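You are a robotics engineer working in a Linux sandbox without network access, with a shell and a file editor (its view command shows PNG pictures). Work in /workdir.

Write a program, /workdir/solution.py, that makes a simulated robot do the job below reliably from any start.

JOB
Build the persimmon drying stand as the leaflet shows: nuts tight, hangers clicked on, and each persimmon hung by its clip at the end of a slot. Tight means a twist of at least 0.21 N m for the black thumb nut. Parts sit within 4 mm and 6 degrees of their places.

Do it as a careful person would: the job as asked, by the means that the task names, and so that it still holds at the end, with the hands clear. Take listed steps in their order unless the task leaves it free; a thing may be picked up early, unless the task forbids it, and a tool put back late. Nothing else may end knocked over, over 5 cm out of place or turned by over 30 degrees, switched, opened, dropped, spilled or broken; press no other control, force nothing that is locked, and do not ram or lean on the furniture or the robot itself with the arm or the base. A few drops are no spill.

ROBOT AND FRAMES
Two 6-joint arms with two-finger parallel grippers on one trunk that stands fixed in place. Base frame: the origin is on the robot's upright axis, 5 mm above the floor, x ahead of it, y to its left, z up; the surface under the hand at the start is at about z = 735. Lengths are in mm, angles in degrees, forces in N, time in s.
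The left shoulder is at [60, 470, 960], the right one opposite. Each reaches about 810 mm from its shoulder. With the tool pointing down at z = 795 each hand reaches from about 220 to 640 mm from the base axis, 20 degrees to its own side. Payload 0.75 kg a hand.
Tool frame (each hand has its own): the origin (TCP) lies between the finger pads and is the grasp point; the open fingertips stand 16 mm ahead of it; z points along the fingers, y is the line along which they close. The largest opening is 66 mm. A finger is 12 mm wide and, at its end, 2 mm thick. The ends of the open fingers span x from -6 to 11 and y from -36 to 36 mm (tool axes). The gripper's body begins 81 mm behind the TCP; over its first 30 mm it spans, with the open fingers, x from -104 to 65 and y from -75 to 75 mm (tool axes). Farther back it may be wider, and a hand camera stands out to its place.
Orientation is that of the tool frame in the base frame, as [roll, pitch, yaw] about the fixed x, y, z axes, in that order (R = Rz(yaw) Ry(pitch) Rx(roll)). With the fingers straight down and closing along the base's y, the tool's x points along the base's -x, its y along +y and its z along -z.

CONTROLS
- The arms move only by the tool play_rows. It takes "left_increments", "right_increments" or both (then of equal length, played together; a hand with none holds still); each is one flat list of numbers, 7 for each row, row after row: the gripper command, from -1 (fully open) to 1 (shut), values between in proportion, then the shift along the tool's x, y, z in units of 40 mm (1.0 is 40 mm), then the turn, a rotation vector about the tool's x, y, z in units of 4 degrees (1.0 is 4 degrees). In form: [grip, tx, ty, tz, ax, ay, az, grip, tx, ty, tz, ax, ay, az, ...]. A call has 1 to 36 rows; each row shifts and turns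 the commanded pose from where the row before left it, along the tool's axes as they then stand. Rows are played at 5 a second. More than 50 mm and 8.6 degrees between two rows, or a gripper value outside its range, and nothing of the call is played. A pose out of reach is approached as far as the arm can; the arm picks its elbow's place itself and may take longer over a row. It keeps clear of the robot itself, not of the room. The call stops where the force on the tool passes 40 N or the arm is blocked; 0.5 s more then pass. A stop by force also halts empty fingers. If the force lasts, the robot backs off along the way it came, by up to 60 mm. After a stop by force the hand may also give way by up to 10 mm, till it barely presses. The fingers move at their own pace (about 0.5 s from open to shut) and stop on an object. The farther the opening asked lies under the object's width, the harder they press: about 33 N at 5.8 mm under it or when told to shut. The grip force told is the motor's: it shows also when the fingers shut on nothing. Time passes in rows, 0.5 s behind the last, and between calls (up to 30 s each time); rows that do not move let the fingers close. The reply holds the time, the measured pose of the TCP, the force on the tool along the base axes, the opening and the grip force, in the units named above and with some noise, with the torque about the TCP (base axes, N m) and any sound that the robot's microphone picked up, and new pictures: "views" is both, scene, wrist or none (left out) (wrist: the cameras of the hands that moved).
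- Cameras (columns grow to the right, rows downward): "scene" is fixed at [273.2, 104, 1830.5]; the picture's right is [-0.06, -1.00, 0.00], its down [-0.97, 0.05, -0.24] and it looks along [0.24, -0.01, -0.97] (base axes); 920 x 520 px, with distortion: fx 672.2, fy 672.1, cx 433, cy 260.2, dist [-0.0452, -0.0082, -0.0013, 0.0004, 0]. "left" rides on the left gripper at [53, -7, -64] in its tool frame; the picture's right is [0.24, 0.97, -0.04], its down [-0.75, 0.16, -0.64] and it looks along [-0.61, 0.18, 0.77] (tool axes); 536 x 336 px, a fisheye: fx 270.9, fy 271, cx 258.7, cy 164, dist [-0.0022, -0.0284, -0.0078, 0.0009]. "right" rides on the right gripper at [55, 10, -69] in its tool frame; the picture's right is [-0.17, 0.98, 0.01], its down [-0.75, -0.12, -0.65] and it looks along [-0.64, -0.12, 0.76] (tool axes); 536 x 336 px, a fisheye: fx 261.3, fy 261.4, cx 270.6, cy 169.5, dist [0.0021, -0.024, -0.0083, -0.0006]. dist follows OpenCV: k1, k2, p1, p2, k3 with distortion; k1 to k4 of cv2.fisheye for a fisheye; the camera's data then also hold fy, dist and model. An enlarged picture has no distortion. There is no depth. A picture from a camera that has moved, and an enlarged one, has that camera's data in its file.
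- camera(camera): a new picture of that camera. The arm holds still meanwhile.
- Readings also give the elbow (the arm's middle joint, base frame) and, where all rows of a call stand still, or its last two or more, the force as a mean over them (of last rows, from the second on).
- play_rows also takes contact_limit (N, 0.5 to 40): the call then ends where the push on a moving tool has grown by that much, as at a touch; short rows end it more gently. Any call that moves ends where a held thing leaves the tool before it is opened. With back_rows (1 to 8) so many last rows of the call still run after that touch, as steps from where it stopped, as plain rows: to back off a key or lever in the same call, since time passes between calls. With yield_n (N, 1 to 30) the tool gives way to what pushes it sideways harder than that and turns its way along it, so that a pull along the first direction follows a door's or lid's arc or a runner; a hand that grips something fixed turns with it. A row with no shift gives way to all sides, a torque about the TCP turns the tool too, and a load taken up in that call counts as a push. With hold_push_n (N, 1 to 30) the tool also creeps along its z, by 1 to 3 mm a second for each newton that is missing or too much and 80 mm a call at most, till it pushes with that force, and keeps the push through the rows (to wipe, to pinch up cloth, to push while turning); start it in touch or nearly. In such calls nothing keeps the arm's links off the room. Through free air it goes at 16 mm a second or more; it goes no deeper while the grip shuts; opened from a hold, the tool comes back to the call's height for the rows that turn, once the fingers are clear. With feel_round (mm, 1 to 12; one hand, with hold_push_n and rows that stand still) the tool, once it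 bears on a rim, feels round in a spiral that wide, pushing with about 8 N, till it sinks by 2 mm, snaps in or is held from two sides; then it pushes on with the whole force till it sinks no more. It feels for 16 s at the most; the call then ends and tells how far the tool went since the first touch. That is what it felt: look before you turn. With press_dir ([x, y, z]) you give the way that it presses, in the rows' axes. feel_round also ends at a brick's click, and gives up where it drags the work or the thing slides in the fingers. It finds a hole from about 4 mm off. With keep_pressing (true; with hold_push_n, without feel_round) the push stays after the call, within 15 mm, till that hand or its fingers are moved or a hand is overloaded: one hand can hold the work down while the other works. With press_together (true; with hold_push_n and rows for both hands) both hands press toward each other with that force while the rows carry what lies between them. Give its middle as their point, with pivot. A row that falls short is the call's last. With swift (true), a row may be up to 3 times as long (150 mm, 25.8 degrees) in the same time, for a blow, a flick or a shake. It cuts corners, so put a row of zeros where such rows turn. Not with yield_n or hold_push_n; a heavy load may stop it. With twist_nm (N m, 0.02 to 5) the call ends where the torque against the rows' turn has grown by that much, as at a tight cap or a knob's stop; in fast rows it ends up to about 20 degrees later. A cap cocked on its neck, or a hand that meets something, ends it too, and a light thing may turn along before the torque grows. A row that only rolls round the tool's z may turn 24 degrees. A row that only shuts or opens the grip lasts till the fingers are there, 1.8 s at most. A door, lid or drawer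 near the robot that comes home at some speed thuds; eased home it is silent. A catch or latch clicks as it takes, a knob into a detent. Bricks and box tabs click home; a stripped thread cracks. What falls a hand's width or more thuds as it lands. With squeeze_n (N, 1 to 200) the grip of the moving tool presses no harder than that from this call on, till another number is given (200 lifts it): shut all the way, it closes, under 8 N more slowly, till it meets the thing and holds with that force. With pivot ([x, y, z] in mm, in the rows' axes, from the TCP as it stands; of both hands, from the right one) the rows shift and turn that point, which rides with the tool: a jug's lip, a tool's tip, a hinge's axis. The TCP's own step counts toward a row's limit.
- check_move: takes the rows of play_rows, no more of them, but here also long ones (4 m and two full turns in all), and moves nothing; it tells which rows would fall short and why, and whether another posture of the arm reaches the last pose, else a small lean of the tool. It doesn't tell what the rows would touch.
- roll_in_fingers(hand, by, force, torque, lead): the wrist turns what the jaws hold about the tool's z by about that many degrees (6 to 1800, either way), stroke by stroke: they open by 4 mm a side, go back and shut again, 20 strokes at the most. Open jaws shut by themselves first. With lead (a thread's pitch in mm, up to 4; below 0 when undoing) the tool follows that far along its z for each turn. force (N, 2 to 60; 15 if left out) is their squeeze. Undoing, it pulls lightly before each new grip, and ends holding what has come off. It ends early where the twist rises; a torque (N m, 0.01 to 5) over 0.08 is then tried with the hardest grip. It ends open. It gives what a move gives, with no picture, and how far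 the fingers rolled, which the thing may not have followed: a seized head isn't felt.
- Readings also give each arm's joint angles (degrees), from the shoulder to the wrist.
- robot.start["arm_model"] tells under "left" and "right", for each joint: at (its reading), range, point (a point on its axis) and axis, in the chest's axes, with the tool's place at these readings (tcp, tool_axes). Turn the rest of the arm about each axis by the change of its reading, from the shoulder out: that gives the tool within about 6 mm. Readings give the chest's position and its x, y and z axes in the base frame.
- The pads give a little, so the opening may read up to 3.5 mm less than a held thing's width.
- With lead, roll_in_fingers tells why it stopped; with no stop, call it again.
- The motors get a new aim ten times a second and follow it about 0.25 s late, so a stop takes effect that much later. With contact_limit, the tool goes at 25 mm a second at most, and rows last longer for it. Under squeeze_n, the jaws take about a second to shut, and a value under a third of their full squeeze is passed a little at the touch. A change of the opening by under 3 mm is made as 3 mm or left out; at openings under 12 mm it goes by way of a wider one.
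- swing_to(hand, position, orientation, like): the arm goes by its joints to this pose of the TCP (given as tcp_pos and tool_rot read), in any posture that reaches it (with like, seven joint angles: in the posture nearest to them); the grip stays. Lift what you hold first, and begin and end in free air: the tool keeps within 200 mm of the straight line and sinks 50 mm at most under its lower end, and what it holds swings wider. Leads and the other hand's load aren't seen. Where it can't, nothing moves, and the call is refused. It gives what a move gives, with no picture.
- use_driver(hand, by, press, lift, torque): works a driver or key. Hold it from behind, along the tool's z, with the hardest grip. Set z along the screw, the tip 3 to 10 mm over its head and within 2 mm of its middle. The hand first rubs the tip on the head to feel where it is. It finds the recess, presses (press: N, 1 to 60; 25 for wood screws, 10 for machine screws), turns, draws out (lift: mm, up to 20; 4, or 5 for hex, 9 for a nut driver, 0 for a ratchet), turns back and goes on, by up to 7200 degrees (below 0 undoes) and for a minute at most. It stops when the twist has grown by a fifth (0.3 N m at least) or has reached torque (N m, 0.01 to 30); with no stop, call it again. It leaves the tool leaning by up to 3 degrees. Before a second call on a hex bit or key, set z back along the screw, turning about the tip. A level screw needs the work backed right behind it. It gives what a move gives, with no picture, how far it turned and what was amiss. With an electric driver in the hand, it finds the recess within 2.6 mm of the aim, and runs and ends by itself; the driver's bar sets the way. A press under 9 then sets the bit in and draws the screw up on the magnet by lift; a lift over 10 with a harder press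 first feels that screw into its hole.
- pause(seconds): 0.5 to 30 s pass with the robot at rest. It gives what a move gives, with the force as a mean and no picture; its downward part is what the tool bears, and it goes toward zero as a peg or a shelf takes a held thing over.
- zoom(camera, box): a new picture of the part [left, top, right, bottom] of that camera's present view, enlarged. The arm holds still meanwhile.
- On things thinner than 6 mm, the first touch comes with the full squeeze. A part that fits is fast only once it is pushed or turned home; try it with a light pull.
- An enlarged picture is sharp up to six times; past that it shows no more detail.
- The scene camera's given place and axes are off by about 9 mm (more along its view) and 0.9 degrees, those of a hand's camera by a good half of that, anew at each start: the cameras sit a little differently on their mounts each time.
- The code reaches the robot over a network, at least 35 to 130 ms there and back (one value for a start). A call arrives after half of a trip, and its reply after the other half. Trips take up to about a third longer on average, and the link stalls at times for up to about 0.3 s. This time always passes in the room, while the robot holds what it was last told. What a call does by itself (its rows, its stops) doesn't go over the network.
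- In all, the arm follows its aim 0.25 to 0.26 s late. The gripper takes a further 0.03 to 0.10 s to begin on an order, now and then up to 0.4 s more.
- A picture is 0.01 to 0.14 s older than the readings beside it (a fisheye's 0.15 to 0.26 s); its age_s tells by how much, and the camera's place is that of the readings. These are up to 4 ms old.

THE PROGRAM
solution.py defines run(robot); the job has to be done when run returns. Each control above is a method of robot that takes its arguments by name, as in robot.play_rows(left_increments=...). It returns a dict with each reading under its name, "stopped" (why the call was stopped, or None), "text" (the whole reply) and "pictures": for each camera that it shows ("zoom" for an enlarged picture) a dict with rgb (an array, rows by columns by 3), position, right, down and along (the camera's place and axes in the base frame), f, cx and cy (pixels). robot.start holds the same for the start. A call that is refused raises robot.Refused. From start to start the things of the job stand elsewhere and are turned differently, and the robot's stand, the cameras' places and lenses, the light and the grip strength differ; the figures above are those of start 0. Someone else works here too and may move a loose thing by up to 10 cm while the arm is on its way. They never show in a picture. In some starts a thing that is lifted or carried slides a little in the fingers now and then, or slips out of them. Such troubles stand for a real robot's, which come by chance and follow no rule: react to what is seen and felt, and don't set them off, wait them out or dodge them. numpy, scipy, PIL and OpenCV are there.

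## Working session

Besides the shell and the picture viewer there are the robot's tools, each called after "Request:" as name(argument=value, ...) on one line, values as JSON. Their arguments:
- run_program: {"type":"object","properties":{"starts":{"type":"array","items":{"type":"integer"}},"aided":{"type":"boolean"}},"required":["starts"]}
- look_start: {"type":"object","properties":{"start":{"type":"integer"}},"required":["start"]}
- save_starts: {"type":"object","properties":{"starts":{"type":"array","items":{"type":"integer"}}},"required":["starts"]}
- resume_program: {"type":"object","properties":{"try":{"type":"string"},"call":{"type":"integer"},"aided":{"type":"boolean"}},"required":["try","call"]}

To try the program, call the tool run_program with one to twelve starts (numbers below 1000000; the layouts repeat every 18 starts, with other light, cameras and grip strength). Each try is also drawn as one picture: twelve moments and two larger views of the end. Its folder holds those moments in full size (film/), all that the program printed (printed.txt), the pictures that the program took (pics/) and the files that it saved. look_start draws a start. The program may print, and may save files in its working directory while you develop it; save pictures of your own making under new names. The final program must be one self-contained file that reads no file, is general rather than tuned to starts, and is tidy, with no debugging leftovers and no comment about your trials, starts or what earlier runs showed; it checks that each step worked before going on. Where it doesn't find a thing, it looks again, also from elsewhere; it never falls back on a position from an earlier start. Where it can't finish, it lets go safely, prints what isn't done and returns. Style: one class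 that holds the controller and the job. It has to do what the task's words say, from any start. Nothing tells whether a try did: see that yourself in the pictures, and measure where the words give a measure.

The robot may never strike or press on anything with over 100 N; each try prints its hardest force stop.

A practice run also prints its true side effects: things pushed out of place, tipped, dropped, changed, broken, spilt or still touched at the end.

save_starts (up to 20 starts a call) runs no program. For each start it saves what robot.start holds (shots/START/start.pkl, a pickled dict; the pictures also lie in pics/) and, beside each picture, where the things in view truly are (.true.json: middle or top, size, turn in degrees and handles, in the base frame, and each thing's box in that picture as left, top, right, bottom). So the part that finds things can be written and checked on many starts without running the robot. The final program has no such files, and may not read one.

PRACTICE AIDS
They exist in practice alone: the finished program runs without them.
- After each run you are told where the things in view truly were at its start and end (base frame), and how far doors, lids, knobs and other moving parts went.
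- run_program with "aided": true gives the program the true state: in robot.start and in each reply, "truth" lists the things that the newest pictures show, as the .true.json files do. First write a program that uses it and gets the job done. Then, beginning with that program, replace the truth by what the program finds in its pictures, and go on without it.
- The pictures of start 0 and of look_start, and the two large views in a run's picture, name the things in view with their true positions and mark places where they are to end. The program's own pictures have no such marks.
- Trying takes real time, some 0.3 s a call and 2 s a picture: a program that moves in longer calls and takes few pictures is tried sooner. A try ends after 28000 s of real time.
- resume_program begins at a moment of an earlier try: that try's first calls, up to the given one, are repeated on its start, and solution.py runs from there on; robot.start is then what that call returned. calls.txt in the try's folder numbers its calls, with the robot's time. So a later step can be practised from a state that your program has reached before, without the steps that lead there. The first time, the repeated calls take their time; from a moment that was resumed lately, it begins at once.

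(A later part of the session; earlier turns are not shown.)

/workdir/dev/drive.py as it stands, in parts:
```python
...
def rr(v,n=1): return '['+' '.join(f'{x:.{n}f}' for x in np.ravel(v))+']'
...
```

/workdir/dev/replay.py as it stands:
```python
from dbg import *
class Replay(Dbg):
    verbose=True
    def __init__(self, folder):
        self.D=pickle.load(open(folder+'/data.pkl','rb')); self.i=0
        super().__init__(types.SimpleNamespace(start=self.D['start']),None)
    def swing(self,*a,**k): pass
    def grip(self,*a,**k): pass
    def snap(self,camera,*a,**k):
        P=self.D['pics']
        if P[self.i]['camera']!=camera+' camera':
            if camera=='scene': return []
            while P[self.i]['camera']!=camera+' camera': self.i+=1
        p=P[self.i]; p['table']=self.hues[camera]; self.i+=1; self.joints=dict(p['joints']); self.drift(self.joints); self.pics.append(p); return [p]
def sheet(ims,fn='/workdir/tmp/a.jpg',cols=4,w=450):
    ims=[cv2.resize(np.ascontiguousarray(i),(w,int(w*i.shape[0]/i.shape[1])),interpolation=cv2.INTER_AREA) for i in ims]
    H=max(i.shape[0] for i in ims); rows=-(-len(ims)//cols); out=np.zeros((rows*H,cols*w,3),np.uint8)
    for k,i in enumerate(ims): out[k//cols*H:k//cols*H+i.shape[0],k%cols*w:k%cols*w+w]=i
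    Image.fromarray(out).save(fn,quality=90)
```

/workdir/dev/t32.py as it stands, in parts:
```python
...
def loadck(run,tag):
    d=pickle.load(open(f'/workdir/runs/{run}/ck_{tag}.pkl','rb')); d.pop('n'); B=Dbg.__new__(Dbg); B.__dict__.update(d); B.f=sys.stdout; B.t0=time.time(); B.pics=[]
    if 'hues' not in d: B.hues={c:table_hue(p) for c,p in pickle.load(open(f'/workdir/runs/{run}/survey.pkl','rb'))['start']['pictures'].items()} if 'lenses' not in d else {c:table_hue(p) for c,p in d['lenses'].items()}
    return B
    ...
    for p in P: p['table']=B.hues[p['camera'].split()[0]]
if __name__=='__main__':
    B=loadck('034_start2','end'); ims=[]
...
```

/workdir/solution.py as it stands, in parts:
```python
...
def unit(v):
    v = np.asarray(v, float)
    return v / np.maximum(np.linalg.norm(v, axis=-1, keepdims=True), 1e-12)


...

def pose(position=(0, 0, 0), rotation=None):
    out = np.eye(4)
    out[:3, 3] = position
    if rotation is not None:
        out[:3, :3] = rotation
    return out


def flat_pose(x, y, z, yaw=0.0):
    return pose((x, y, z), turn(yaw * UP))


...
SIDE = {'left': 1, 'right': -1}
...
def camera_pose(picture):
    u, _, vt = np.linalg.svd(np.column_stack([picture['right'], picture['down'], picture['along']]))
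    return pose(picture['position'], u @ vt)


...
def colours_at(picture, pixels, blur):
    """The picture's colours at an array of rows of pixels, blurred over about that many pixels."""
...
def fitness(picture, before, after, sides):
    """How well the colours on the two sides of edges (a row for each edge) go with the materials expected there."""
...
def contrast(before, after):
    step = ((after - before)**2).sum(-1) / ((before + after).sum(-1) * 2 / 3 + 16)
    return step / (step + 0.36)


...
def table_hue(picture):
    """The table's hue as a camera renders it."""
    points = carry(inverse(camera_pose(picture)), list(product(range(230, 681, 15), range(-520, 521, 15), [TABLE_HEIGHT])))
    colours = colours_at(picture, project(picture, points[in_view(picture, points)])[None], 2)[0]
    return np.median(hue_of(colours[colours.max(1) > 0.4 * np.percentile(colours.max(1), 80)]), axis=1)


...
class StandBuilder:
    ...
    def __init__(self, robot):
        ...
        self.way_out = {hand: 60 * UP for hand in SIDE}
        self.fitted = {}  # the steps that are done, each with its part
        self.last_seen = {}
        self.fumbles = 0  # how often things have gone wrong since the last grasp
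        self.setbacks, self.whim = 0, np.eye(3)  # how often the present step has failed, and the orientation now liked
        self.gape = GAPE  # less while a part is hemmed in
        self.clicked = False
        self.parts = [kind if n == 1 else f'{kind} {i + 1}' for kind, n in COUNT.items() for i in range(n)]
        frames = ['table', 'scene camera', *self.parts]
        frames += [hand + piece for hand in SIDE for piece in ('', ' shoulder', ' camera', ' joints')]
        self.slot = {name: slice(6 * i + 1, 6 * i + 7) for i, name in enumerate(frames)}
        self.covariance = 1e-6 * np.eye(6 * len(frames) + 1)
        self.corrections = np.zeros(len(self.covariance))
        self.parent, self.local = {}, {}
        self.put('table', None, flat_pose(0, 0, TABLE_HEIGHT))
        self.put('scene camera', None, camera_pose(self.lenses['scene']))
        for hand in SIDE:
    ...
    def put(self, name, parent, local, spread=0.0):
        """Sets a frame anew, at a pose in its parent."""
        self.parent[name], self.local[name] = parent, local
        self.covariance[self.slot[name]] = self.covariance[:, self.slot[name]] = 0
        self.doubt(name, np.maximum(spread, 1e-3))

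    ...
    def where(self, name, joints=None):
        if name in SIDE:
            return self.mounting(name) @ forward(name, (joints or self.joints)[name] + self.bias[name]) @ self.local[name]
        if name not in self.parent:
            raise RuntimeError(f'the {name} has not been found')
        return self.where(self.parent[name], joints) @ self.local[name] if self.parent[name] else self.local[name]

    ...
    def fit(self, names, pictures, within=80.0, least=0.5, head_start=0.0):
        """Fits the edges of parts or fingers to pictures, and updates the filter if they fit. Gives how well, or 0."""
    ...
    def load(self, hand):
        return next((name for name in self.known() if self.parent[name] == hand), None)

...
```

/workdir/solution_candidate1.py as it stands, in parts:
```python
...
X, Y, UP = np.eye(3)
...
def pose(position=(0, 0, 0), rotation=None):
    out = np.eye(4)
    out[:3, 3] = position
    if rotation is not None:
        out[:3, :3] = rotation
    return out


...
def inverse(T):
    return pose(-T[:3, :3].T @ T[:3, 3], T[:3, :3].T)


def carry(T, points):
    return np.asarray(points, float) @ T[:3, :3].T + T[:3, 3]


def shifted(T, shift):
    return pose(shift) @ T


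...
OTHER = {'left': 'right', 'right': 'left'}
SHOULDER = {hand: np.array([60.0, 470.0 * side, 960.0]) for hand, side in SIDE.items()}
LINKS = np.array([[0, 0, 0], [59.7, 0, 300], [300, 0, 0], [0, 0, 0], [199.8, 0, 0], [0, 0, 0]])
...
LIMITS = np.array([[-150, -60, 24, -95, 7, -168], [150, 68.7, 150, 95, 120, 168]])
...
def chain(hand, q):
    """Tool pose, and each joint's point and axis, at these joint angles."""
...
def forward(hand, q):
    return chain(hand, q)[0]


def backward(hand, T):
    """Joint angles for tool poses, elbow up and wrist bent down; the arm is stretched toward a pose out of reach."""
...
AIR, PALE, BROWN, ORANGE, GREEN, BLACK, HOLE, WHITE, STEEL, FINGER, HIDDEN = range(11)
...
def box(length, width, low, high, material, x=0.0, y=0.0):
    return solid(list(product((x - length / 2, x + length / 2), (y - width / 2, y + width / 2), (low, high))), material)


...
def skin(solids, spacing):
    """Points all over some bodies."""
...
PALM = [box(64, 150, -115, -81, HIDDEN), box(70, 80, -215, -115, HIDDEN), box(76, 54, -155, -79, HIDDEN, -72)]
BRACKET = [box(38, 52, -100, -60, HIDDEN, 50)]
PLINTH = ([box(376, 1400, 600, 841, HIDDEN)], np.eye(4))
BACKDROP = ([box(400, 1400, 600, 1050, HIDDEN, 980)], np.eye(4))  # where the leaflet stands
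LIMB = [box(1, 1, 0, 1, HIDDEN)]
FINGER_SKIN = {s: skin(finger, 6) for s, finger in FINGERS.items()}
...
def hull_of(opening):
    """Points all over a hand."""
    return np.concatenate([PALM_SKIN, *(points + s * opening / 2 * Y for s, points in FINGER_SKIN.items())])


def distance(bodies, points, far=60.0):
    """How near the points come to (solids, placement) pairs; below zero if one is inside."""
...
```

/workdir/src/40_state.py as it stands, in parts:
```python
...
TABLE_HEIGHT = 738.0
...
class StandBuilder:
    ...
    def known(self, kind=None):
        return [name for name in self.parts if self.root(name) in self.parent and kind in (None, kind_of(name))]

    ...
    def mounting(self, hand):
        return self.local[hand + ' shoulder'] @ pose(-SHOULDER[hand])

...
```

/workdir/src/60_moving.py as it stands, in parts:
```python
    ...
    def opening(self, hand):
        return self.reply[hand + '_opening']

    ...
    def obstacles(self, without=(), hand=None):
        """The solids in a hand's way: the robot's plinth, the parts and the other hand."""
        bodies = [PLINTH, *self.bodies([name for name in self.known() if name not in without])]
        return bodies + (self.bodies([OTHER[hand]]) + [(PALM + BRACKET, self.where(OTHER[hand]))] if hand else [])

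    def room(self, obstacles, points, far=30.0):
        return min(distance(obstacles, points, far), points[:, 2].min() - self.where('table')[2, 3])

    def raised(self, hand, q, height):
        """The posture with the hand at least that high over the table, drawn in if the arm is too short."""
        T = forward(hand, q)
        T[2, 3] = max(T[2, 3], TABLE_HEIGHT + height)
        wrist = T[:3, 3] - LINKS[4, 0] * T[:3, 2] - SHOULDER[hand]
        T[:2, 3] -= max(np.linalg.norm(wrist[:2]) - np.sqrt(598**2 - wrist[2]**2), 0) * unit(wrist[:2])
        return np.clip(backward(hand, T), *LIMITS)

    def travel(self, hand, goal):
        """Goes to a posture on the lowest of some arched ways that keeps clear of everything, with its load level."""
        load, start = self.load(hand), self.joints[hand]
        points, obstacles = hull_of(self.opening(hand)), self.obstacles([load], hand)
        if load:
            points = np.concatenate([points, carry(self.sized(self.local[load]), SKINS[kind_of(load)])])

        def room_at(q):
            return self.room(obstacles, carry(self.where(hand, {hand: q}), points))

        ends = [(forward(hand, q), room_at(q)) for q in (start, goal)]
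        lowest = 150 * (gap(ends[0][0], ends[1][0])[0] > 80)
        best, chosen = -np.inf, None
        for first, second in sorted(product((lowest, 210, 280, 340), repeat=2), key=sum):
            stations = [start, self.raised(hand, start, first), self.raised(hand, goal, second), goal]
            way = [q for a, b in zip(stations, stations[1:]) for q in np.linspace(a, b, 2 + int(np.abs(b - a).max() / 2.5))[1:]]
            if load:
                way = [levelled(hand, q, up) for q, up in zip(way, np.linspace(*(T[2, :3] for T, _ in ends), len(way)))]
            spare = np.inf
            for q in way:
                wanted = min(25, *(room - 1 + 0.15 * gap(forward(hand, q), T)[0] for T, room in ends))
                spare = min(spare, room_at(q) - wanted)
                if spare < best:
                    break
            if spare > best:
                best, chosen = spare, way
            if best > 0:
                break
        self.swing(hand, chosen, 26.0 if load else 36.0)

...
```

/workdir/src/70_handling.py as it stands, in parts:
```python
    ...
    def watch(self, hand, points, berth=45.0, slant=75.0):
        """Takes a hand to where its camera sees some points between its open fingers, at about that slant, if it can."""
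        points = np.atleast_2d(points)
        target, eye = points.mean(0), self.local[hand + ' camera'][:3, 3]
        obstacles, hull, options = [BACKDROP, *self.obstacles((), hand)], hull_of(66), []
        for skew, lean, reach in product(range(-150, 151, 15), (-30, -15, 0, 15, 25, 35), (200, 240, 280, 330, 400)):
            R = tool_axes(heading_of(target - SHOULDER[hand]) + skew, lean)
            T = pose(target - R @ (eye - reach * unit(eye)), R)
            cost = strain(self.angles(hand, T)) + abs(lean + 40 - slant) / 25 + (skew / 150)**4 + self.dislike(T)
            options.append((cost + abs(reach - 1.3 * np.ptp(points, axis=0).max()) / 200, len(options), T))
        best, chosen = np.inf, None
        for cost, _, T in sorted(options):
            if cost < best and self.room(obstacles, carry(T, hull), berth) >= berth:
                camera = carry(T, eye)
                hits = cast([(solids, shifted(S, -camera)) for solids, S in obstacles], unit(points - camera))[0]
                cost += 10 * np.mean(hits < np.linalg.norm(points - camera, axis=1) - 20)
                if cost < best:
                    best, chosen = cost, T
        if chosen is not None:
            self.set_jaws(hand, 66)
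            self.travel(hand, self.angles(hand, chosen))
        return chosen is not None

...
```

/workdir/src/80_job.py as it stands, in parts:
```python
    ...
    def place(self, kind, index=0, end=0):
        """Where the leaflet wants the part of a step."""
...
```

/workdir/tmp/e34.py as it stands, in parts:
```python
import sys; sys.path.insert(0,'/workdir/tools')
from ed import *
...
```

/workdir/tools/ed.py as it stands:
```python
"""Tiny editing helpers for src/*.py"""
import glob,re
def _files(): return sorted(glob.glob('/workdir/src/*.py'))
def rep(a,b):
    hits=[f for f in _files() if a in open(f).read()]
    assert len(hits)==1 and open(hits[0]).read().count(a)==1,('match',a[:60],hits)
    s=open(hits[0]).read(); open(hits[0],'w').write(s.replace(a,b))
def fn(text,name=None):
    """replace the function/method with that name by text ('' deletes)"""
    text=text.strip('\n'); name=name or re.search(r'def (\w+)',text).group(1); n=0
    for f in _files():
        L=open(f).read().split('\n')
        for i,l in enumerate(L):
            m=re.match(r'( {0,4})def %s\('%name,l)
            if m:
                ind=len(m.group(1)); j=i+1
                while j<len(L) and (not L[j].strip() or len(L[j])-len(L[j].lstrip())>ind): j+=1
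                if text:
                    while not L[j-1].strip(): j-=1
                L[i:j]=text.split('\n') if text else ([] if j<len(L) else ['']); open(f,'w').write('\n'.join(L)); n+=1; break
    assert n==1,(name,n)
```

```bash
cd /workdir && cp solution.py solution_candidate2.py && cat > dev/t86.py <<'E'
from t32 import *
import core,json
def pic(run,i,cam):
    p=json.load(open(f'/workdir/runs/{run}/pics/{i:03d}_zoom.json')); p['rgb']=np.array(Image.open(f'/workdir/runs/{run}/pics/{i:03d}_zoom.png').convert('RGB'))
    l=json.load(open(f'/workdir/runs/{run}/pics/000_{cam}.json')); l['rgb']=np.array(Image.open(f'/workdir/runs/{run}/pics/000_{cam}.png').convert('RGB'))
    p.update(camera='scene camera',table=table_hue(l),light=max(np.percentile(p['rgb'][::4,::4].max(-1),80),90),id=i); return p
if __name__=='__main__':
  ims=[]
  for i in (392,417,441,474):
    C=loadck('062_start286','survey'); p=pic('063_start1006',i,'right'); p.update(joints=dict(C.joints),openings={h:60 for h in SIDE}); C.quiet=1
    for n in C.parts: C.parent.pop(n)
    C.put('scene camera',None,camera_pose(p),0.01); h,w=p['rgb'].shape[:2]
    ray=camera_pose(p)[:3,:3]@unit([w/2-p['cx'],h/2-p['cy'],p['f']]); o=np.array(p['position']); z=C.where('table')[2,3]; x=o+ray*(z+10-o[2])/ray[2]
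    C.put('nut 1','table',flat_pose(x[0],x[1],0,-63),[2,2,3,.5,.5,8])
    rec=[]; last={}; o_,m_=core.outline,core.match_edges
    def o2(p,*a,**k):
        r=o_(p,*a,**k); last['r']=r; return r
    def m2(*a):
        r=m_(*a); last.update(met=r[2]); return r
    core.outline,core.match_edges=o2,m2; q=C.fit(['nut 1'],[p],least=.05); core.outline,core.match_edges=o_,m_
    r=last['r']; print(i,q,p['table'],p['light'],p['rgb'].shape)
    b,a=(colours_at(p,(r['pixels']+s*2.5*r['across'])[:,None],1) for s in(-1,1)); b1,a1=(colours_at(p,(r['pixels']+s*1*r['across'])[:,None],1) for s in(-1,1))
    F=fitness(p,b,a,r['sides'])[:,0]; K=contrast(b1,a1)[:,0]; K2=contrast(b,a)[:,0]
    for pair in np.unique(np.sort(r['sides'],1),axis=0):
        m=(np.sort(r['sides'],1)==pair).all(1); print('  ',pair,m.sum(),'met',last['met'][m].mean().round(2),'fit',F[m].mean().round(2),'con',K[m].mean().round(2),K2[m].mean().round(2))
    if i==392:
        for k in range(0,len(F),12): print(r['sides'][k],r['pixels'][k].round(),b[k,0].round(),a[k,0].round(),F[k].round(2),K[k].round(2),last['met'][k].round(2))
    im=p['rgb'].copy()
    for (u,v),g in zip(r['pixels'],last['met']): cv2.circle(im,(int(u),int(v)),2,(int(255*(1-g)),int(255*g),255*int(g<.2)),-1)
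    ims.append(im)
  sheet(ims,w=300)
E
cd dev && python3 t86.py
```

```text
392 0.27766535117509933 [0.06 0.03] 118.0 (536, 536, 3)
   [0 5] 192 met 0.27 fit 0.38 con 0.51 0.76
   [5 5] 57 met 0.11 fit 0.1 con 0.66 0.89
   [5 6] 51 met 0.37 fit 0.31 con 0.84 0.97
[5 0] [419. 316.] [11. 23. 19.] [14. 25. 22.] 0.36 0.3 0.26
[5 0] [389. 376.] [18. 36. 28.] [11. 23. 20.] 0.43 0.27 0.3
[5 5] [412. 308.] [43. 55. 46.] [28. 53. 41.] 0.4 0.13 0.29
[5 5] [383. 369.] [64. 70. 60.] [32. 58. 45.] 0.1 0.83 0.23
[0 5] [105. 192.] [ 93. 111.  99.] [ 98. 102.  90.] 0.34 0.13 0.14
[5 0] [ 97. 355.] [ 99. 102.  91.] [118. 149. 135.] 0.48 0.88 0.45
[5 0] [ 84. 286.] [101. 104.  92.] [110. 131. 118.] 0.38 0.43 0.32
[0 5] [104. 364.] [112. 131. 119.] [ 98. 101.  91.] 0.6 0.37 0.42
[0 5] [154. 412.] [105. 132. 120.] [95. 98. 87.] 0.42 0.8 0.34
[0 5] [325. 433.] [43. 62. 57.] [33. 56. 47.] 0.49 0.43 0.18
[5 5] [288. 438.] [42. 74. 57.] [80. 82. 72.] 0.03 0.74 0.01
[5 5] [349. 404.] [33. 66. 49.] [66. 72. 62.] 0.03 0.77 0.04
[0 5] [233. 445.] [72. 98. 89.] [66. 95. 82.] 0.1 0.04 0.07
[5 5] [263. 442.] [87. 91. 80.] [ 67. 102.  86.] 0.03 0.6 0.02
[5 5] [197. 434.] [91. 94. 83.] [ 77. 106.  89.] 0.04 0.39 0.02
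[5 0] [160. 130.] [79. 80. 71.] [73. 90. 79.] 0.44 0.31 0.12
[0 5] [322. 108.] [30. 43. 36.] [40. 44. 39.] 0.45 0.23 0.21
[0 5] [251. 101.] [52. 71. 63.] [50. 53. 44.] 0.71 0.77 0.6
[5 0] [407. 215.] [31. 32. 28.] [2. 5. 4.] 0.45 0.86 0.25
[5 0] [419. 285.] [48. 52. 45.] [4. 8. 6.] 0.35 0.97 0.19
[0 5] [357. 141.] [3. 4. 1.] [36. 38. 33.] 0.45 0.97 0.38
[6 5] [259. 321.] [7. 7. 6.] [88. 91. 80.] 0.31 0.99 0.25
[6 5] [202. 250.] [3. 5. 3.] [84. 86. 77.] 0.54 0.99 0.41
[5 6] [295. 284.] [79. 81. 72.] [42. 49. 41.] 0.46 0.78 0.33
[6 5] [259. 222.] [20. 24. 18.] [79. 80. 70.] 0.27 0.95 0.37
417 0.26622749197263473 [0.06 0.03] 110.0 (536, 536, 3)
   [0 5] 192 met 0.26 fit 0.36 con 0.56 0.78
   [5 5] 56 met 0.1 fit 0.12 con 0.56 0.83
   [5 6] 52 met 0.35 fit 0.36 con 0.94 0.99
441 0.2835357102750845 [0.06 0.03] 111.0 (536, 536, 3)
   [0 5] 192 met 0.28 fit 0.37 con 0.56 0.81
   [5 5] 56 met 0.09 fit 0.1 con 0.63 0.87
   [5 6] 52 met 0.36 fit 0.37 con 0.91 0.99
474 0.30306764623910276 [0.06 0.03] 126.0 (536, 536, 3)
   [0 5] 192 met 0.31 fit 0.4 con 0.62 0.83
   [5 5] 57 met 0.11 fit 0.14 con 0.69 0.9
   [5 6] 51 met 0.36 fit 0.36 con 0.93 0.99
```

View /workdir/tmp/a.jpg

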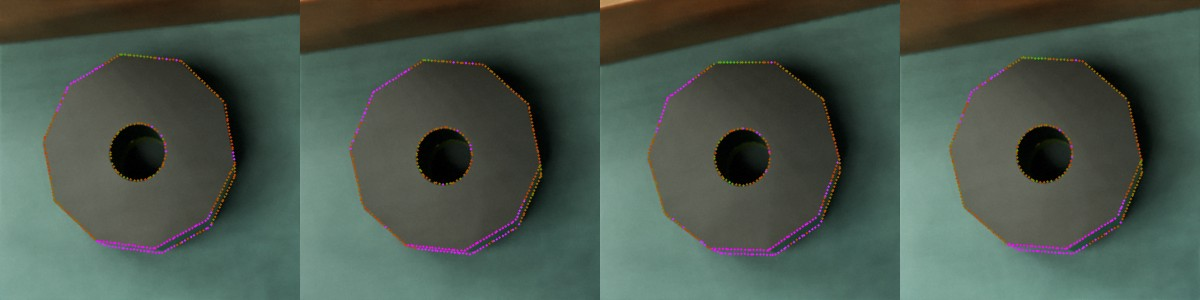

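```bash
cd /workdir && grep -n swing_to runs/063_start1000/calls.txt | tr '\n' ';'; echo; cat dev/fo_all.py; cat dev/se_all.py; cat dev/qs.py
```

```text
1:1 0.8 s swing_to;3:3 5.6 s swing_to;355:355 636.0 s swing_to;357:357 640.3 s swing_to;393:393 716.2 s swing_to;395:395 720.4 s swing_to;399:399 732.2 s swing_to;400:400 733.0 s swing_to;1055:1055 1559.4 s swing_to;1057:1057 1563.5 s swing_to;
"""replay looks at held parts with the new follow; list those where a far slide wins"""
from t32 import *
from multiprocessing import Pool
def one(run):
    out=[]; tag=sorted(glob.glob(f'/workdir/runs/{run}/ck_*.pkl'))[0].split('ck_')[-1][:-4]; C=loadck(run,tag); C.quiet=2; C.f=open(os.devnull,'w'); n0=0
    for f in sorted(glob.glob(f'/workdir/runs/{run}/lk_*.pkl')):
        mem,n,P=pickle.load(open(f,'rb'))
        if mem[0][n[0]] not in SIDE: continue
        C.recall(mem); hued(C,P); q0=C.fit(n[:1],P,least=.2); n0+=1
        if q0>.7: continue
        C.recall(mem); q=C.follow(n[0],P); d=carry(inverse(mem[1][n[0]]),C.local[n[0]][:3,3])
        if abs(d[2])>5: out.append(f'{run} {f[-7:-4]} {n[0]} {q0:.2f}->{q:.2f} {rr(d)} {[p["camera"][0] for p in P]}')
    return out+[f'{run} {n0}']
if __name__=='__main__':
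    with Pool(2) as p:
        for o in p.imap(one,[r.split('/')[-1] for r in sorted(glob.glob('/workdir/runs/06[01]_*'))]): print(*o,sep='\n',flush=True)
from t32 import *
from multiprocessing import Pool
def one(f):
    run=f.split('/')[-2]
    try:
        tag=sorted(glob.glob(f'/workdir/runs/{run}/ck_*.pkl'))[0].split('ck_')[-1][:-4]
        C=loadck(run,tag); mem,names,P,a=pickle.load(open(f,'rb')); C.recall(mem); hued(C,P); C.quiet=2; C.f=open(os.devnull,'w'); C.gape=GAPE
        fit=C.fit; Q=[]
        def f2(*x,**k): Q.append(fit(*x,**k)); return Q[-1]
        C.fit=f2; t=time.time(); r=C.search(names,P,*a,fallen=True)
        return f"{run} {f[-7:-4]} {names[0]} "+(f"{Q[-1]:.2f} {rr(C.where(names[0])[:3,3],0)} t{tilt_of(C.where(names[0])):.0f}" if r else '-')
    except Exception as e: return f'{run} {f[-7:-4]} ERR {e!r}'[:90]
if __name__=='__main__':
    F=sorted(glob.glob('/workdir/runs/0[45]*/se_*.pkl'))
    S=set(F); near=lambda f,d:any(f[:-7]+'%03d.pkl'%(int(f[-7:-4])+d*k) in S for k in (1,2))
    F=[f for f in F if f.split('/')[-2]>='049' and f[-8]=='_' and not (near(f,1) and near(f,-1))]
    import collections; cnt=collections.Counter(); G=[]
    for f in F:
        cnt[f[:-11]]+=1
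        if cnt[f[:-11]]<=8: G.append(f)
    F=G; print(len(F),flush=True)
    with Pool(os.cpu_count()) as p: open(sys.argv[1],'w').write('\n'.join(p.map(one,F,1))+'\n')
import re,glob,sys,numpy as np
Q={}
for f in [g for r in sys.argv[1:] for g in glob.glob(f'/workdir/runs/{r}*/log.txt')]:
    seen={}
    for n,i,q in re.findall(r'([a-z]+(?: \d)?)@([0-9lrs,]+):([0-9.]+)',open(f).read()): seen[n,i]=max(seen.get((n,i),0),float(q))
    for (n,i),q in seen.items(): Q.setdefault(n.split()[0],[]).append((q,f.split('/')[3]+':'+re.match(r'\d+',i).group()))
for k,v in Q.items():
    q=np.array([a for a,_ in v]); print(k,len(q),'zero',(q==0).sum(),np.percentile(q[q>0],[1,5,25,50]).round(2),[b for a,b in v if a==0][:6],[b for a,b in sorted(v) if a>0][:3])
```

View /workdir/runs/063_start1000/film.png

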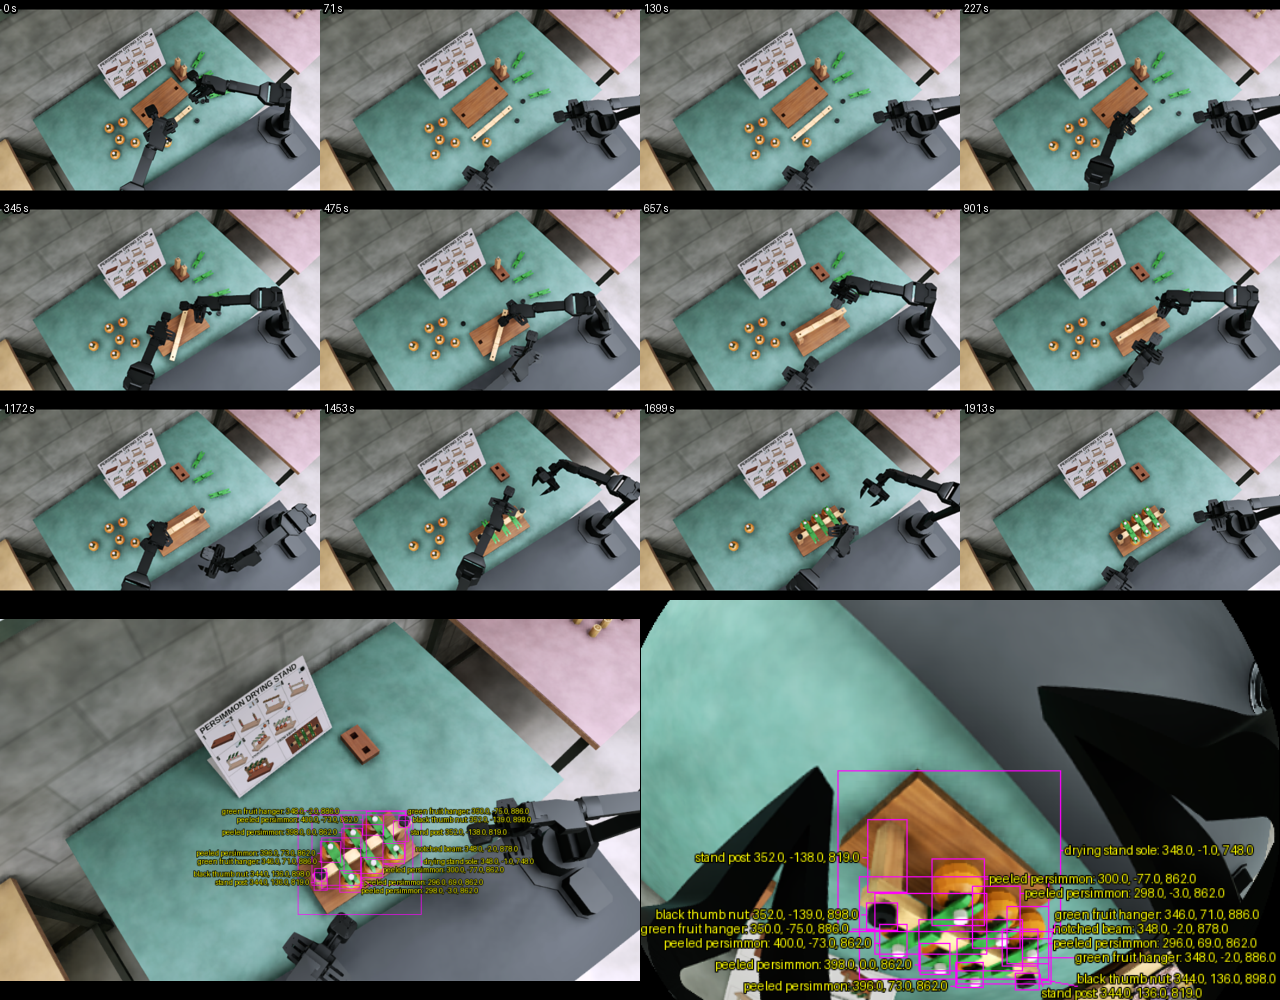

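```bash
cd /workdir && tools/cl 063_start1000 310 425
```

```text
7.7 1.2 4.0 z348 2.2 z350 z351 z352 1.4 0.8 0.8 0.8 0.8 0.9 0.7 0.8 0.8 0.8 0.8 0.8 0.8 0.8 0.8 0.8 0.8 0.8 2.0 2.0 2.0 2.0 2.0 2.0 2.0 2.0 2.0 2.0 2.0 2.1 0.8 0.8 1.4 2.5 z389 z390 z391 S355 3.4 S357 3.4 3.7 3.9 z398 z399 z400 z401 z402 z403 z404 2.0 3.5 z408 1.4 3.5 z411 26.7 1.4 3.1 z416 z417 3.5 0.7 0.8 1.4 2.8 z423 2.4 1.2 5.5 z427 2.2 z429 z430 z431 S393 3.4 S395 3.4 1.5 6.1 S399 S400 1.5 5.6 z443 z444 z445 6.0 z447 z448 z449 z450 z451 z452 z453 5.8 1.3 4.3 z457 2.2 z459 z460 z461 1.2 0.7 0.8 0.8
```

```bash
cd /workdir && tools/ps 063_start1000 350 351 352 389 390 391 427 429 430 431 443 445; for i in 350 351 352 429 430 431 443 444; do cut -c1-150 runs/063_start1000/pics/${i}_zoom.json; done
```

```text
{"position": [360.5, 319.2, 960.4], "right": [0.9917, -0.0981, -0.0833], "down": [0.0523, -0.2845, 0.9572], "along": [-0.1176, -0.9536, -0.2771], "f":
{"position": [330.9, -60.2, 987.1], "right": [-0.9429, 0.2961, 0.1526], "down": [0.288, 0.4947, 0.8199], "along": [0.1673, 0.817, -0.5518], "f": 1568.
{"position": [360.5, 319.2, 960.4], "right": [0.9917, -0.0981, -0.0833], "down": [0.0523, -0.2845, 0.9572], "along": [-0.1176, -0.9536, -0.2771], "f":
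{"position": [451.0, 288.3, 956.5], "right": [0.8112, -0.5772, -0.094], "down": [-0.0855, -0.276, 0.9574], "along": [-0.5786, -0.7685, -0.2733], "f": 
{"position": [330.0, -61.6, 978.5], "right": [-0.9422, 0.2985, 0.1521], "down": [0.2888, 0.4931, 0.8207], "along": [0.17, 0.8172, -0.5507], "f": 1528.
{"position": [451.0, 288.3, 956.5], "right": [0.8112, -0.5772, -0.094], "down": [-0.0855, -0.276, 0.9574], "along": [-0.5786, -0.7685, -0.2733], "f": 
{"position": [76.1, 51.6, 1072.5], "right": [0.21, 0.9739, -0.0852], "down": [0.2724, 0.0254, 0.9618], "along": [0.939, -0.2252, -0.26], "f": 1024.7, 
{"position": [352.7, -82.3, 1044.3], "right": [-0.937, 0.3255, 0.1268], "down": [0.2841, 0.4985, 0.819], "along": [0.2033, 0.8034, -0.5596], "f": 243.
```

View /workdir/tmp/a.jpg

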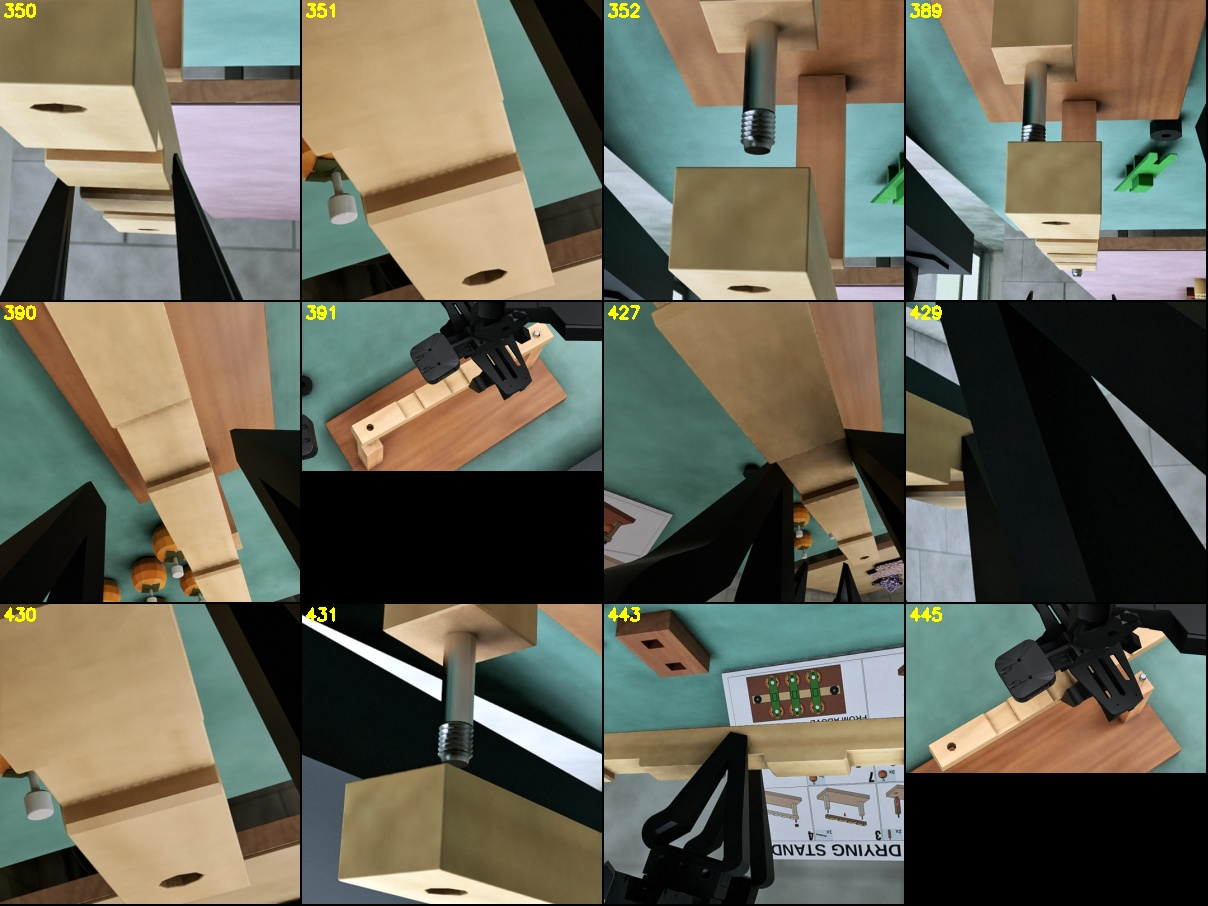

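```bash
cd /workdir/dev && cat > t87.py <<'E'
from t32 import *
import json
def cam(i): return camera_pose(json.load(open(f'/workdir/runs/063_start1000/pics/{i}_zoom.json')))
def setup():
    C=loadck('061_start280','post_1'); C.quiet=2
    P=lambda h,i: cam(i)@inverse(C.local[h+' camera'])
    C.joints={'right':backward('right',P('right',444)),'left':backward('left',shifted(P('left',429),60*UP))}
    C.reply=dict(C.reply,left_opening=66,right_opening=28)
    C.put('beam','right',inverse(C.where('right'))@shifted(C.place('beam'),100*UP))
    return C,backward('left',P('left',443))
if __name__=='__main__':
    C,goal=setup(); print(C.where('right')[:3,3],C.where('left')[:3,3],forward('left',goal)[:3,3],C.joints,goal)
    def swing(h,way,pace):
        for q in way[::3]:
            T=C.where(h,{h:q}); print(rr(T[:3,3],0),rr(q,0),round(C.room(C.obstacles([],h),carry(T,hull_of(66)),100)),round(C.room(C.obstacles(['beam'],h),carry(T,hull_of(66)),100)))
    C.swing=swing; C.travel('left',goal)
E
python3 t87.py
```

```text
[360.94 -19.11 993.39] [399.59 221.4  992.08] [ 153.8    36.19 1050.16] {'right': array([ 49.86,  28.09,  64.92,  19.61,  70.64, -38.4 ]), 'left': array([-18.76,  19.91,  84.8 , -37.7 ,  90.4 , 126.88])} [-94.77   9.41  89.27  41.58  77.71 -75.1 ]
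[401 220 1006] [-19 20 83 -38 92 125] 59 100
[402 220 1049] [-19 18 76 -38 98 121] 63 100
[396 217 1075] [-20 18 72 -38 102 115] 76 100
[386 207 1068] [-23 17 72 -35 101 107] 70 100
[377 197 1062] [-26 17 73 -31 101 100] 57 100
[367 188 1056] [-29 17 73 -28 100 92] 48 83
[357 180 1050] [-32 16 74 -25 99 85] 41 64
[347 172 1046] [-35 16 74 -22 98 78] 35 43
[338 164 1041] [-38 16 75 -19 97 70] 25 25
[329 157 1038] [-41 15 75 -16 96 63] 8 8
[319 150 1034] [-44 15 76 -13 96 55] 7 7
[310 144 1032] [-47 14 76 -9 95 48] 8 8
[301 137 1030] [-50 14 77 -6 94 40] 13 13
[293 131 1029] [-53 14 77 -3 93 33] 19 19
[284 124 1028] [-56 13 78 0 92 25] 23 23
[275 118 1028] [-59 13 79 3 91 18] 26 24
[266 111 1028] [-62 13 79 6 91 10] 22 22
[257 104 1029] [-65 12 80 9 90 3] 18 18
[248 97 1031] [-68 12 80 13 89 -4] 22 22
[238 91 1033] [-71 12 81 16 88 -12] 23 23
[228 83 1036] [-74 11 81 19 87 -19] 26 26
[218 76 1039] [-77 11 82 22 87 -27] 33 33
[207 69 1043] [-80 11 82 25 86 -34] 47 47
[195 62 1048] [-83 10 83 28 85 -42] 62 62
[183 54 1053] [-86 10 83 32 84 -49] 79 79
[170 47 1058] [-89 10 84 35 83 -57] 100 100
[156 40 1064] [-92 9 84 38 82 -64] 100 100
[142 33 1071] [-95 9 85 41 82 -72] 100 100
```

```bash
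cd /workdir && cat > tmp/e35.py <<'E'
import sys; sys.path.insert(0,'/workdir/tools')
from ed import *
rep("LIMB = [box(1, 1, 0, 1, HIDDEN)]","LIMB = [box(85, 85, 0, 303, HIDDEN)]")
fn('''    def limbs(self, hand, joints):
        """The solids of an upper arm and a forearm."""
        _, points, axes = chain(hand, joints[hand] + self.bias[hand])
        return [(LIMB, self.mounting(hand) @ pose(point, np.column_stack([axes[1], np.cross(along, axes[1]), along])))
                for point, along in zip(points[1:3], unit(points[2:4] - points[1:3]))]

    def scenery(self, picture):
        """All that may hide something in a picture, in its camera's frame."""
        joints, bodies = picture['joints'], [*self.bodies([*self.known(), *SIDE], picture), PLINTH]
        for hand in SIDE:
            bodies.append((PALM if picture['camera'] == hand + ' camera' else PALM + BRACKET, self.where(hand, joints)))
            bodies += self.limbs(hand, joints)
        view = self.view(picture)
        return [(solids, view @ T) for solids, T in bodies]
''','scenery')
fn('''    def arm(self, hand):
        return [*self.bodies([hand]), (PALM + BRACKET, self.where(hand)), *self.limbs(hand, self.joints)]

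    def obstacles(self, without=()):
        """The robot's plinth and the parts."""
        return [PLINTH, *self.bodies([name for name in self.known() if name not in without])]
''','obstacles')
rep("[BACKDROP, *self.obstacles((), hand)]","[BACKDROP, *self.obstacles(), *self.arm(OTHER[hand])]")
fn('''    def raised(self, hand, q, height, reach):
        """The posture with the hand at least that high over the table, drawn in to that reach and to the arm's length."""
        T = forward(hand, q)
        T[2, 3] = max(T[2, 3], TABLE_HEIGHT + height)
        wrist = T[:3, 3] - LINKS[4, 0] * T[:3, 2] - SHOULDER[hand]
        T[:2, 3] -= max(np.linalg.norm(wrist[:2]) - min(np.sqrt(598**2 - wrist[2]**2), reach), 0) * unit(wrist[:2])
        return np.clip(backward(hand, T), *LIMITS)
''')
rep('''        """Goes to a posture on the lowest of some arched ways that keeps clear of everything, with its load level."""
''','''        """Goes to a posture, its load level, on the lowest of some arches that clears the parts and shuns the other arm."""
''')
rep("points, obstacles = hull_of(self.opening(hand)), self.obstacles([load], hand)","points, obstacles, other = hull_of(self.opening(hand)), self.obstacles([load]), self.arm(OTHER[hand])")
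rep('''            return self.room(obstacles, carry(self.where(hand, {hand: q}), points))
''','''            there = carry(self.where(hand, {hand: q}), points)
            return min(self.room(obstacles, there), distance(other, there) - 20)
''')
rep('''        for first, second in sorted(product((lowest, 210, 280, 340), repeat=2), key=sum):
            stations = [start, self.raised(hand, start, first), self.raised(hand, goal, second), goal]
''','''        for reach, (first, second) in product((np.inf, 290), sorted(product((lowest, 210, 280, 340), repeat=2), key=sum)):
            stations = [start, self.raised(hand, start, first, reach), self.raised(hand, goal, second, reach), goal]
''')
E
python3 tmp/e35.py; grep -n "obstacles(" src/*.py | cut -c1-170; cd dev; sed -i "s/round(C.room(C.obstacles(\[\],h),carry(T,hull_of(66)),100)),round(C.room(C.obstacles(\['beam'\],h),carry(T,hull_of(66)),100))/round(C.room(C.obstacles(),carry(T,hull_of(66)),100)),round(distance(C.arm('right'),carry(T,hull_of(66)),200))/; s/way\[::3\]/way[::8]/" t87.py; time python3 t87.py
cat > t88.py <<'E'
from t32 import *
from multiprocessing import Pool
FORE=skin(LIMB,30)
def one(f):
    run=f.split('/')[-2]; C=loadck(run,'end'); d=np.loadtxt(f); C.reply=dict(C.reply,left_opening=66,right_opening=66); out=[]; last=None
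    for i,r in enumerate(d):
        h='left' if r[0]>0 else 'right'; big=np.abs(C.joints[h]-r[1:7]).max()>5; C.joints[h]=r[1:7]
        if big and i>5:
            a=min(distance(C.arm(OTHER[h])[:3],carry(C.where(h),hull_of(66)),150) for h in SIDE)
            b=min(distance(C.limbs(OTHER[h],C.joints),carry(C.where(h),hull_of(66)),150) for h in SIDE)
            c=distance(C.limbs('left',C.joints),carry(C.limbs('right',C.joints)[1][1],FORE),150); out.append((a,b,c,i))
    o=np.array(out); return run,o[:,:3].min(0).round(),o[o[:,:3].argmin(0),3]
if __name__=='__main__':
    with Pool(2) as p:
        for o in p.imap(one,sorted(glob.glob('/workdir/runs/06[12]_*/lags.txt'))): print(*o)
E
python3 t88.py
```

```text
src/50_seeing.py:209:            borne = self.room(self.obstacles(), carry(self.sized(place), SKINS[kind])) < 7
src/60_moving.py:161:    def obstacles(self, without=()):
src/60_moving.py:179:        points, obstacles, other = hull_of(self.opening(hand)), self.obstacles([load]), self.arm(OTHER[hand])
src/70_handling.py:20:        obstacles, hull, options = [BACKDROP, *self.obstacles(), *self.arm(OTHER[hand])], hull_of(66), []
src/70_handling.py:69:        kind, obstacles, options = kind_of(name), self.obstacles([name]), []
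src/70_handling.py:242:        ends, obstacles = goal @ twins(kind)[:, None] @ tools, self.obstacles([name])
src/80_job.py:56:                       *(self.room(self.obstacles(['sole']), carry(poses[0], hull - back * UP)) for back in (0, 35, 75)),
src/80_job.py:57:                       *(self.room(self.obstacles(['sole', 'beam']), carry(T, hull)) for T in poses[4::4]))
[360.94 -19.11 993.39] [399.59 221.4  992.08] [ 153.8    36.19 1050.16] {'right': array([ 49.86,  28.09,  64.92,  19.61,  70.64, -38.4 ]), 'left': array([-18.76,  19.91,  84.8 , -37.7 ,  90.4 , 126.88])} [-94.77   9.41  89.27  41.58  77.71 -75.1 ]
[391 224 994] [-19 18 87 -38 90 127] 49 106
[312 250 1000] [-19 3 107 -38 86 130] 60 125
[245 271 989] [-21 -9 122 -36 83 127] 79 160
[229 267 979] [-28 -9 121 -29 82 108] 71 129
[217 265 972] [-35 -9 120 -21 82 88] 60 116
[209 262 969] [-42 -9 120 -13 81 68] 56 106
[205 257 968] [-49 -10 119 -6 80 48] 55 107
[201 249 971] [-56 -10 118 2 79 29] 62 108
[199 237 978] [-63 -10 117 9 78 9] 70 119
[194 222 987] [-71 -11 117 17 78 -11] 81 108
[187 202 1000] [-78 -11 116 24 77 -31] 97 113
[176 181 1017] [-85 -11 115 32 76 -51] 100 130
[159 157 1036] [-92 -12 115 39 75 -70] 100 161
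[147 96 1048] [-95 -2 103 42 76 -77] 100 152
061_start276 [17. 78. 85.] [107. 106. 107.]
061_start277 [ 18.  88. 101.] [768. 583. 188.]
061_start278 [ 40.  90. 106.] [577. 118. 119.]
061_start279 [ 21.  32. 148.] [781. 781. 781.]
061_start280 [30. 82. 98.] [121. 580. 121.]
061_start281 [ 31.  91. 150.] [735. 775.   6.]
061_start284 [ 37.  93. 111.] [158. 882. 158.]
061_start287 [ 26.  91. 150.] [737. 600.   6.]
062_start282 [ 38.  70. 126.] [555.  55.  87.]
062_start283 [ 36.  94. 150.] [620. 558.   6.]
062_start285 [10. 39. 82.] [129. 734. 129.]
062_start286 [ 26.  63. 100.] [730. 719. 117.]
062_start288 [ 23.  70. 105.] [756. 704. 124.]
062_start289 [ 37.  74. 108.] [120. 623. 121.]
062_start290 [22. 36. 90.] [114. 734. 114.]
062_start291 [24. 55. 86.] [544. 734. 113.]
real	0m4.307s
user	0m4.195s
sys	0m0.040s
```

```bash
cd /workdir/dev && cat > t89.py <<'E'
from t32 import *
for run,idx in [('062_start285',129),('061_start276',107),('062_start290',114),('061_start277',768),('061_start279',781),('062_start288',756),('062_start291',544)]:
    C=loadck(run,'end'); d=np.loadtxt(f'/workdir/runs/{run}/lags.txt'); o=0 if idx<200 else 40; C.reply=dict(C.reply,left_opening=o,right_opening=o); print(run)
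    for i,r in enumerate(d[:idx+2]):
        h='left' if r[0]>0 else 'right'; m=np.abs(C.joints[h]-r[1:7]).max(); C.joints[h]=r[1:7]
        if i>=idx-1: print('  ',i,h,round(m),rr(C.where('left')[:3,3],0),rr(C.where('right')[:3,3],0),round(min(distance(C.arm(OTHER[h])[:3],carry(C.where(h),hull_of(o)),150) for h in SIDE)))
E
python3 t89.py
```

```text
062_start285
   128 left 10 [349 120 836] [349 -124 764] 17
   129 right 9 [349 120 836] [351 -122 834] 10
   130 left 58 [147 259 1030] [351 -122 834] 150
061_start276
   106 left 9 [348 126 836] [347 -125 768] 21
   107 right 9 [348 126 836] [347 -124 837] 17
   108 left 56 [145 250 1028] [347 -124 837] 150
062_start290
   113 left 9 [350 128 833] [349 -129 762] 26
   114 right 9 [350 128 833] [347 -128 830] 22
   115 left 57 [146 266 1027] [347 -128 830] 150
061_start277
   767 left 5 [605 345 855] [148 -252 1024] 150
   768 left 65 [228 -75 942] [148 -252 1024] 18
   769 right 0 [228 -75 942] [148 -252 1024] 19
061_start279
   780 left 0 [403 26 925] [208 -15 1015] 26
   781 left 6 [388 35 972] [208 -15 1015] 21
   782 right 62 [388 35 972] [155 -258 1031] 150
062_start288
   755 left 5 [445 410 860] [150 -259 1033] 150
   756 left 79 [223 -72 947] [150 -259 1033] 23
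   757 right 0 [223 -72 947] [150 -259 1033] 23
062_start291
   543 left 8 [346 143 958] [131 63 989] 89
   544 left 140 [151 254 1030] [131 63 989] 24
   545 right 1 [151 254 1030] [131 65 989] 23
```

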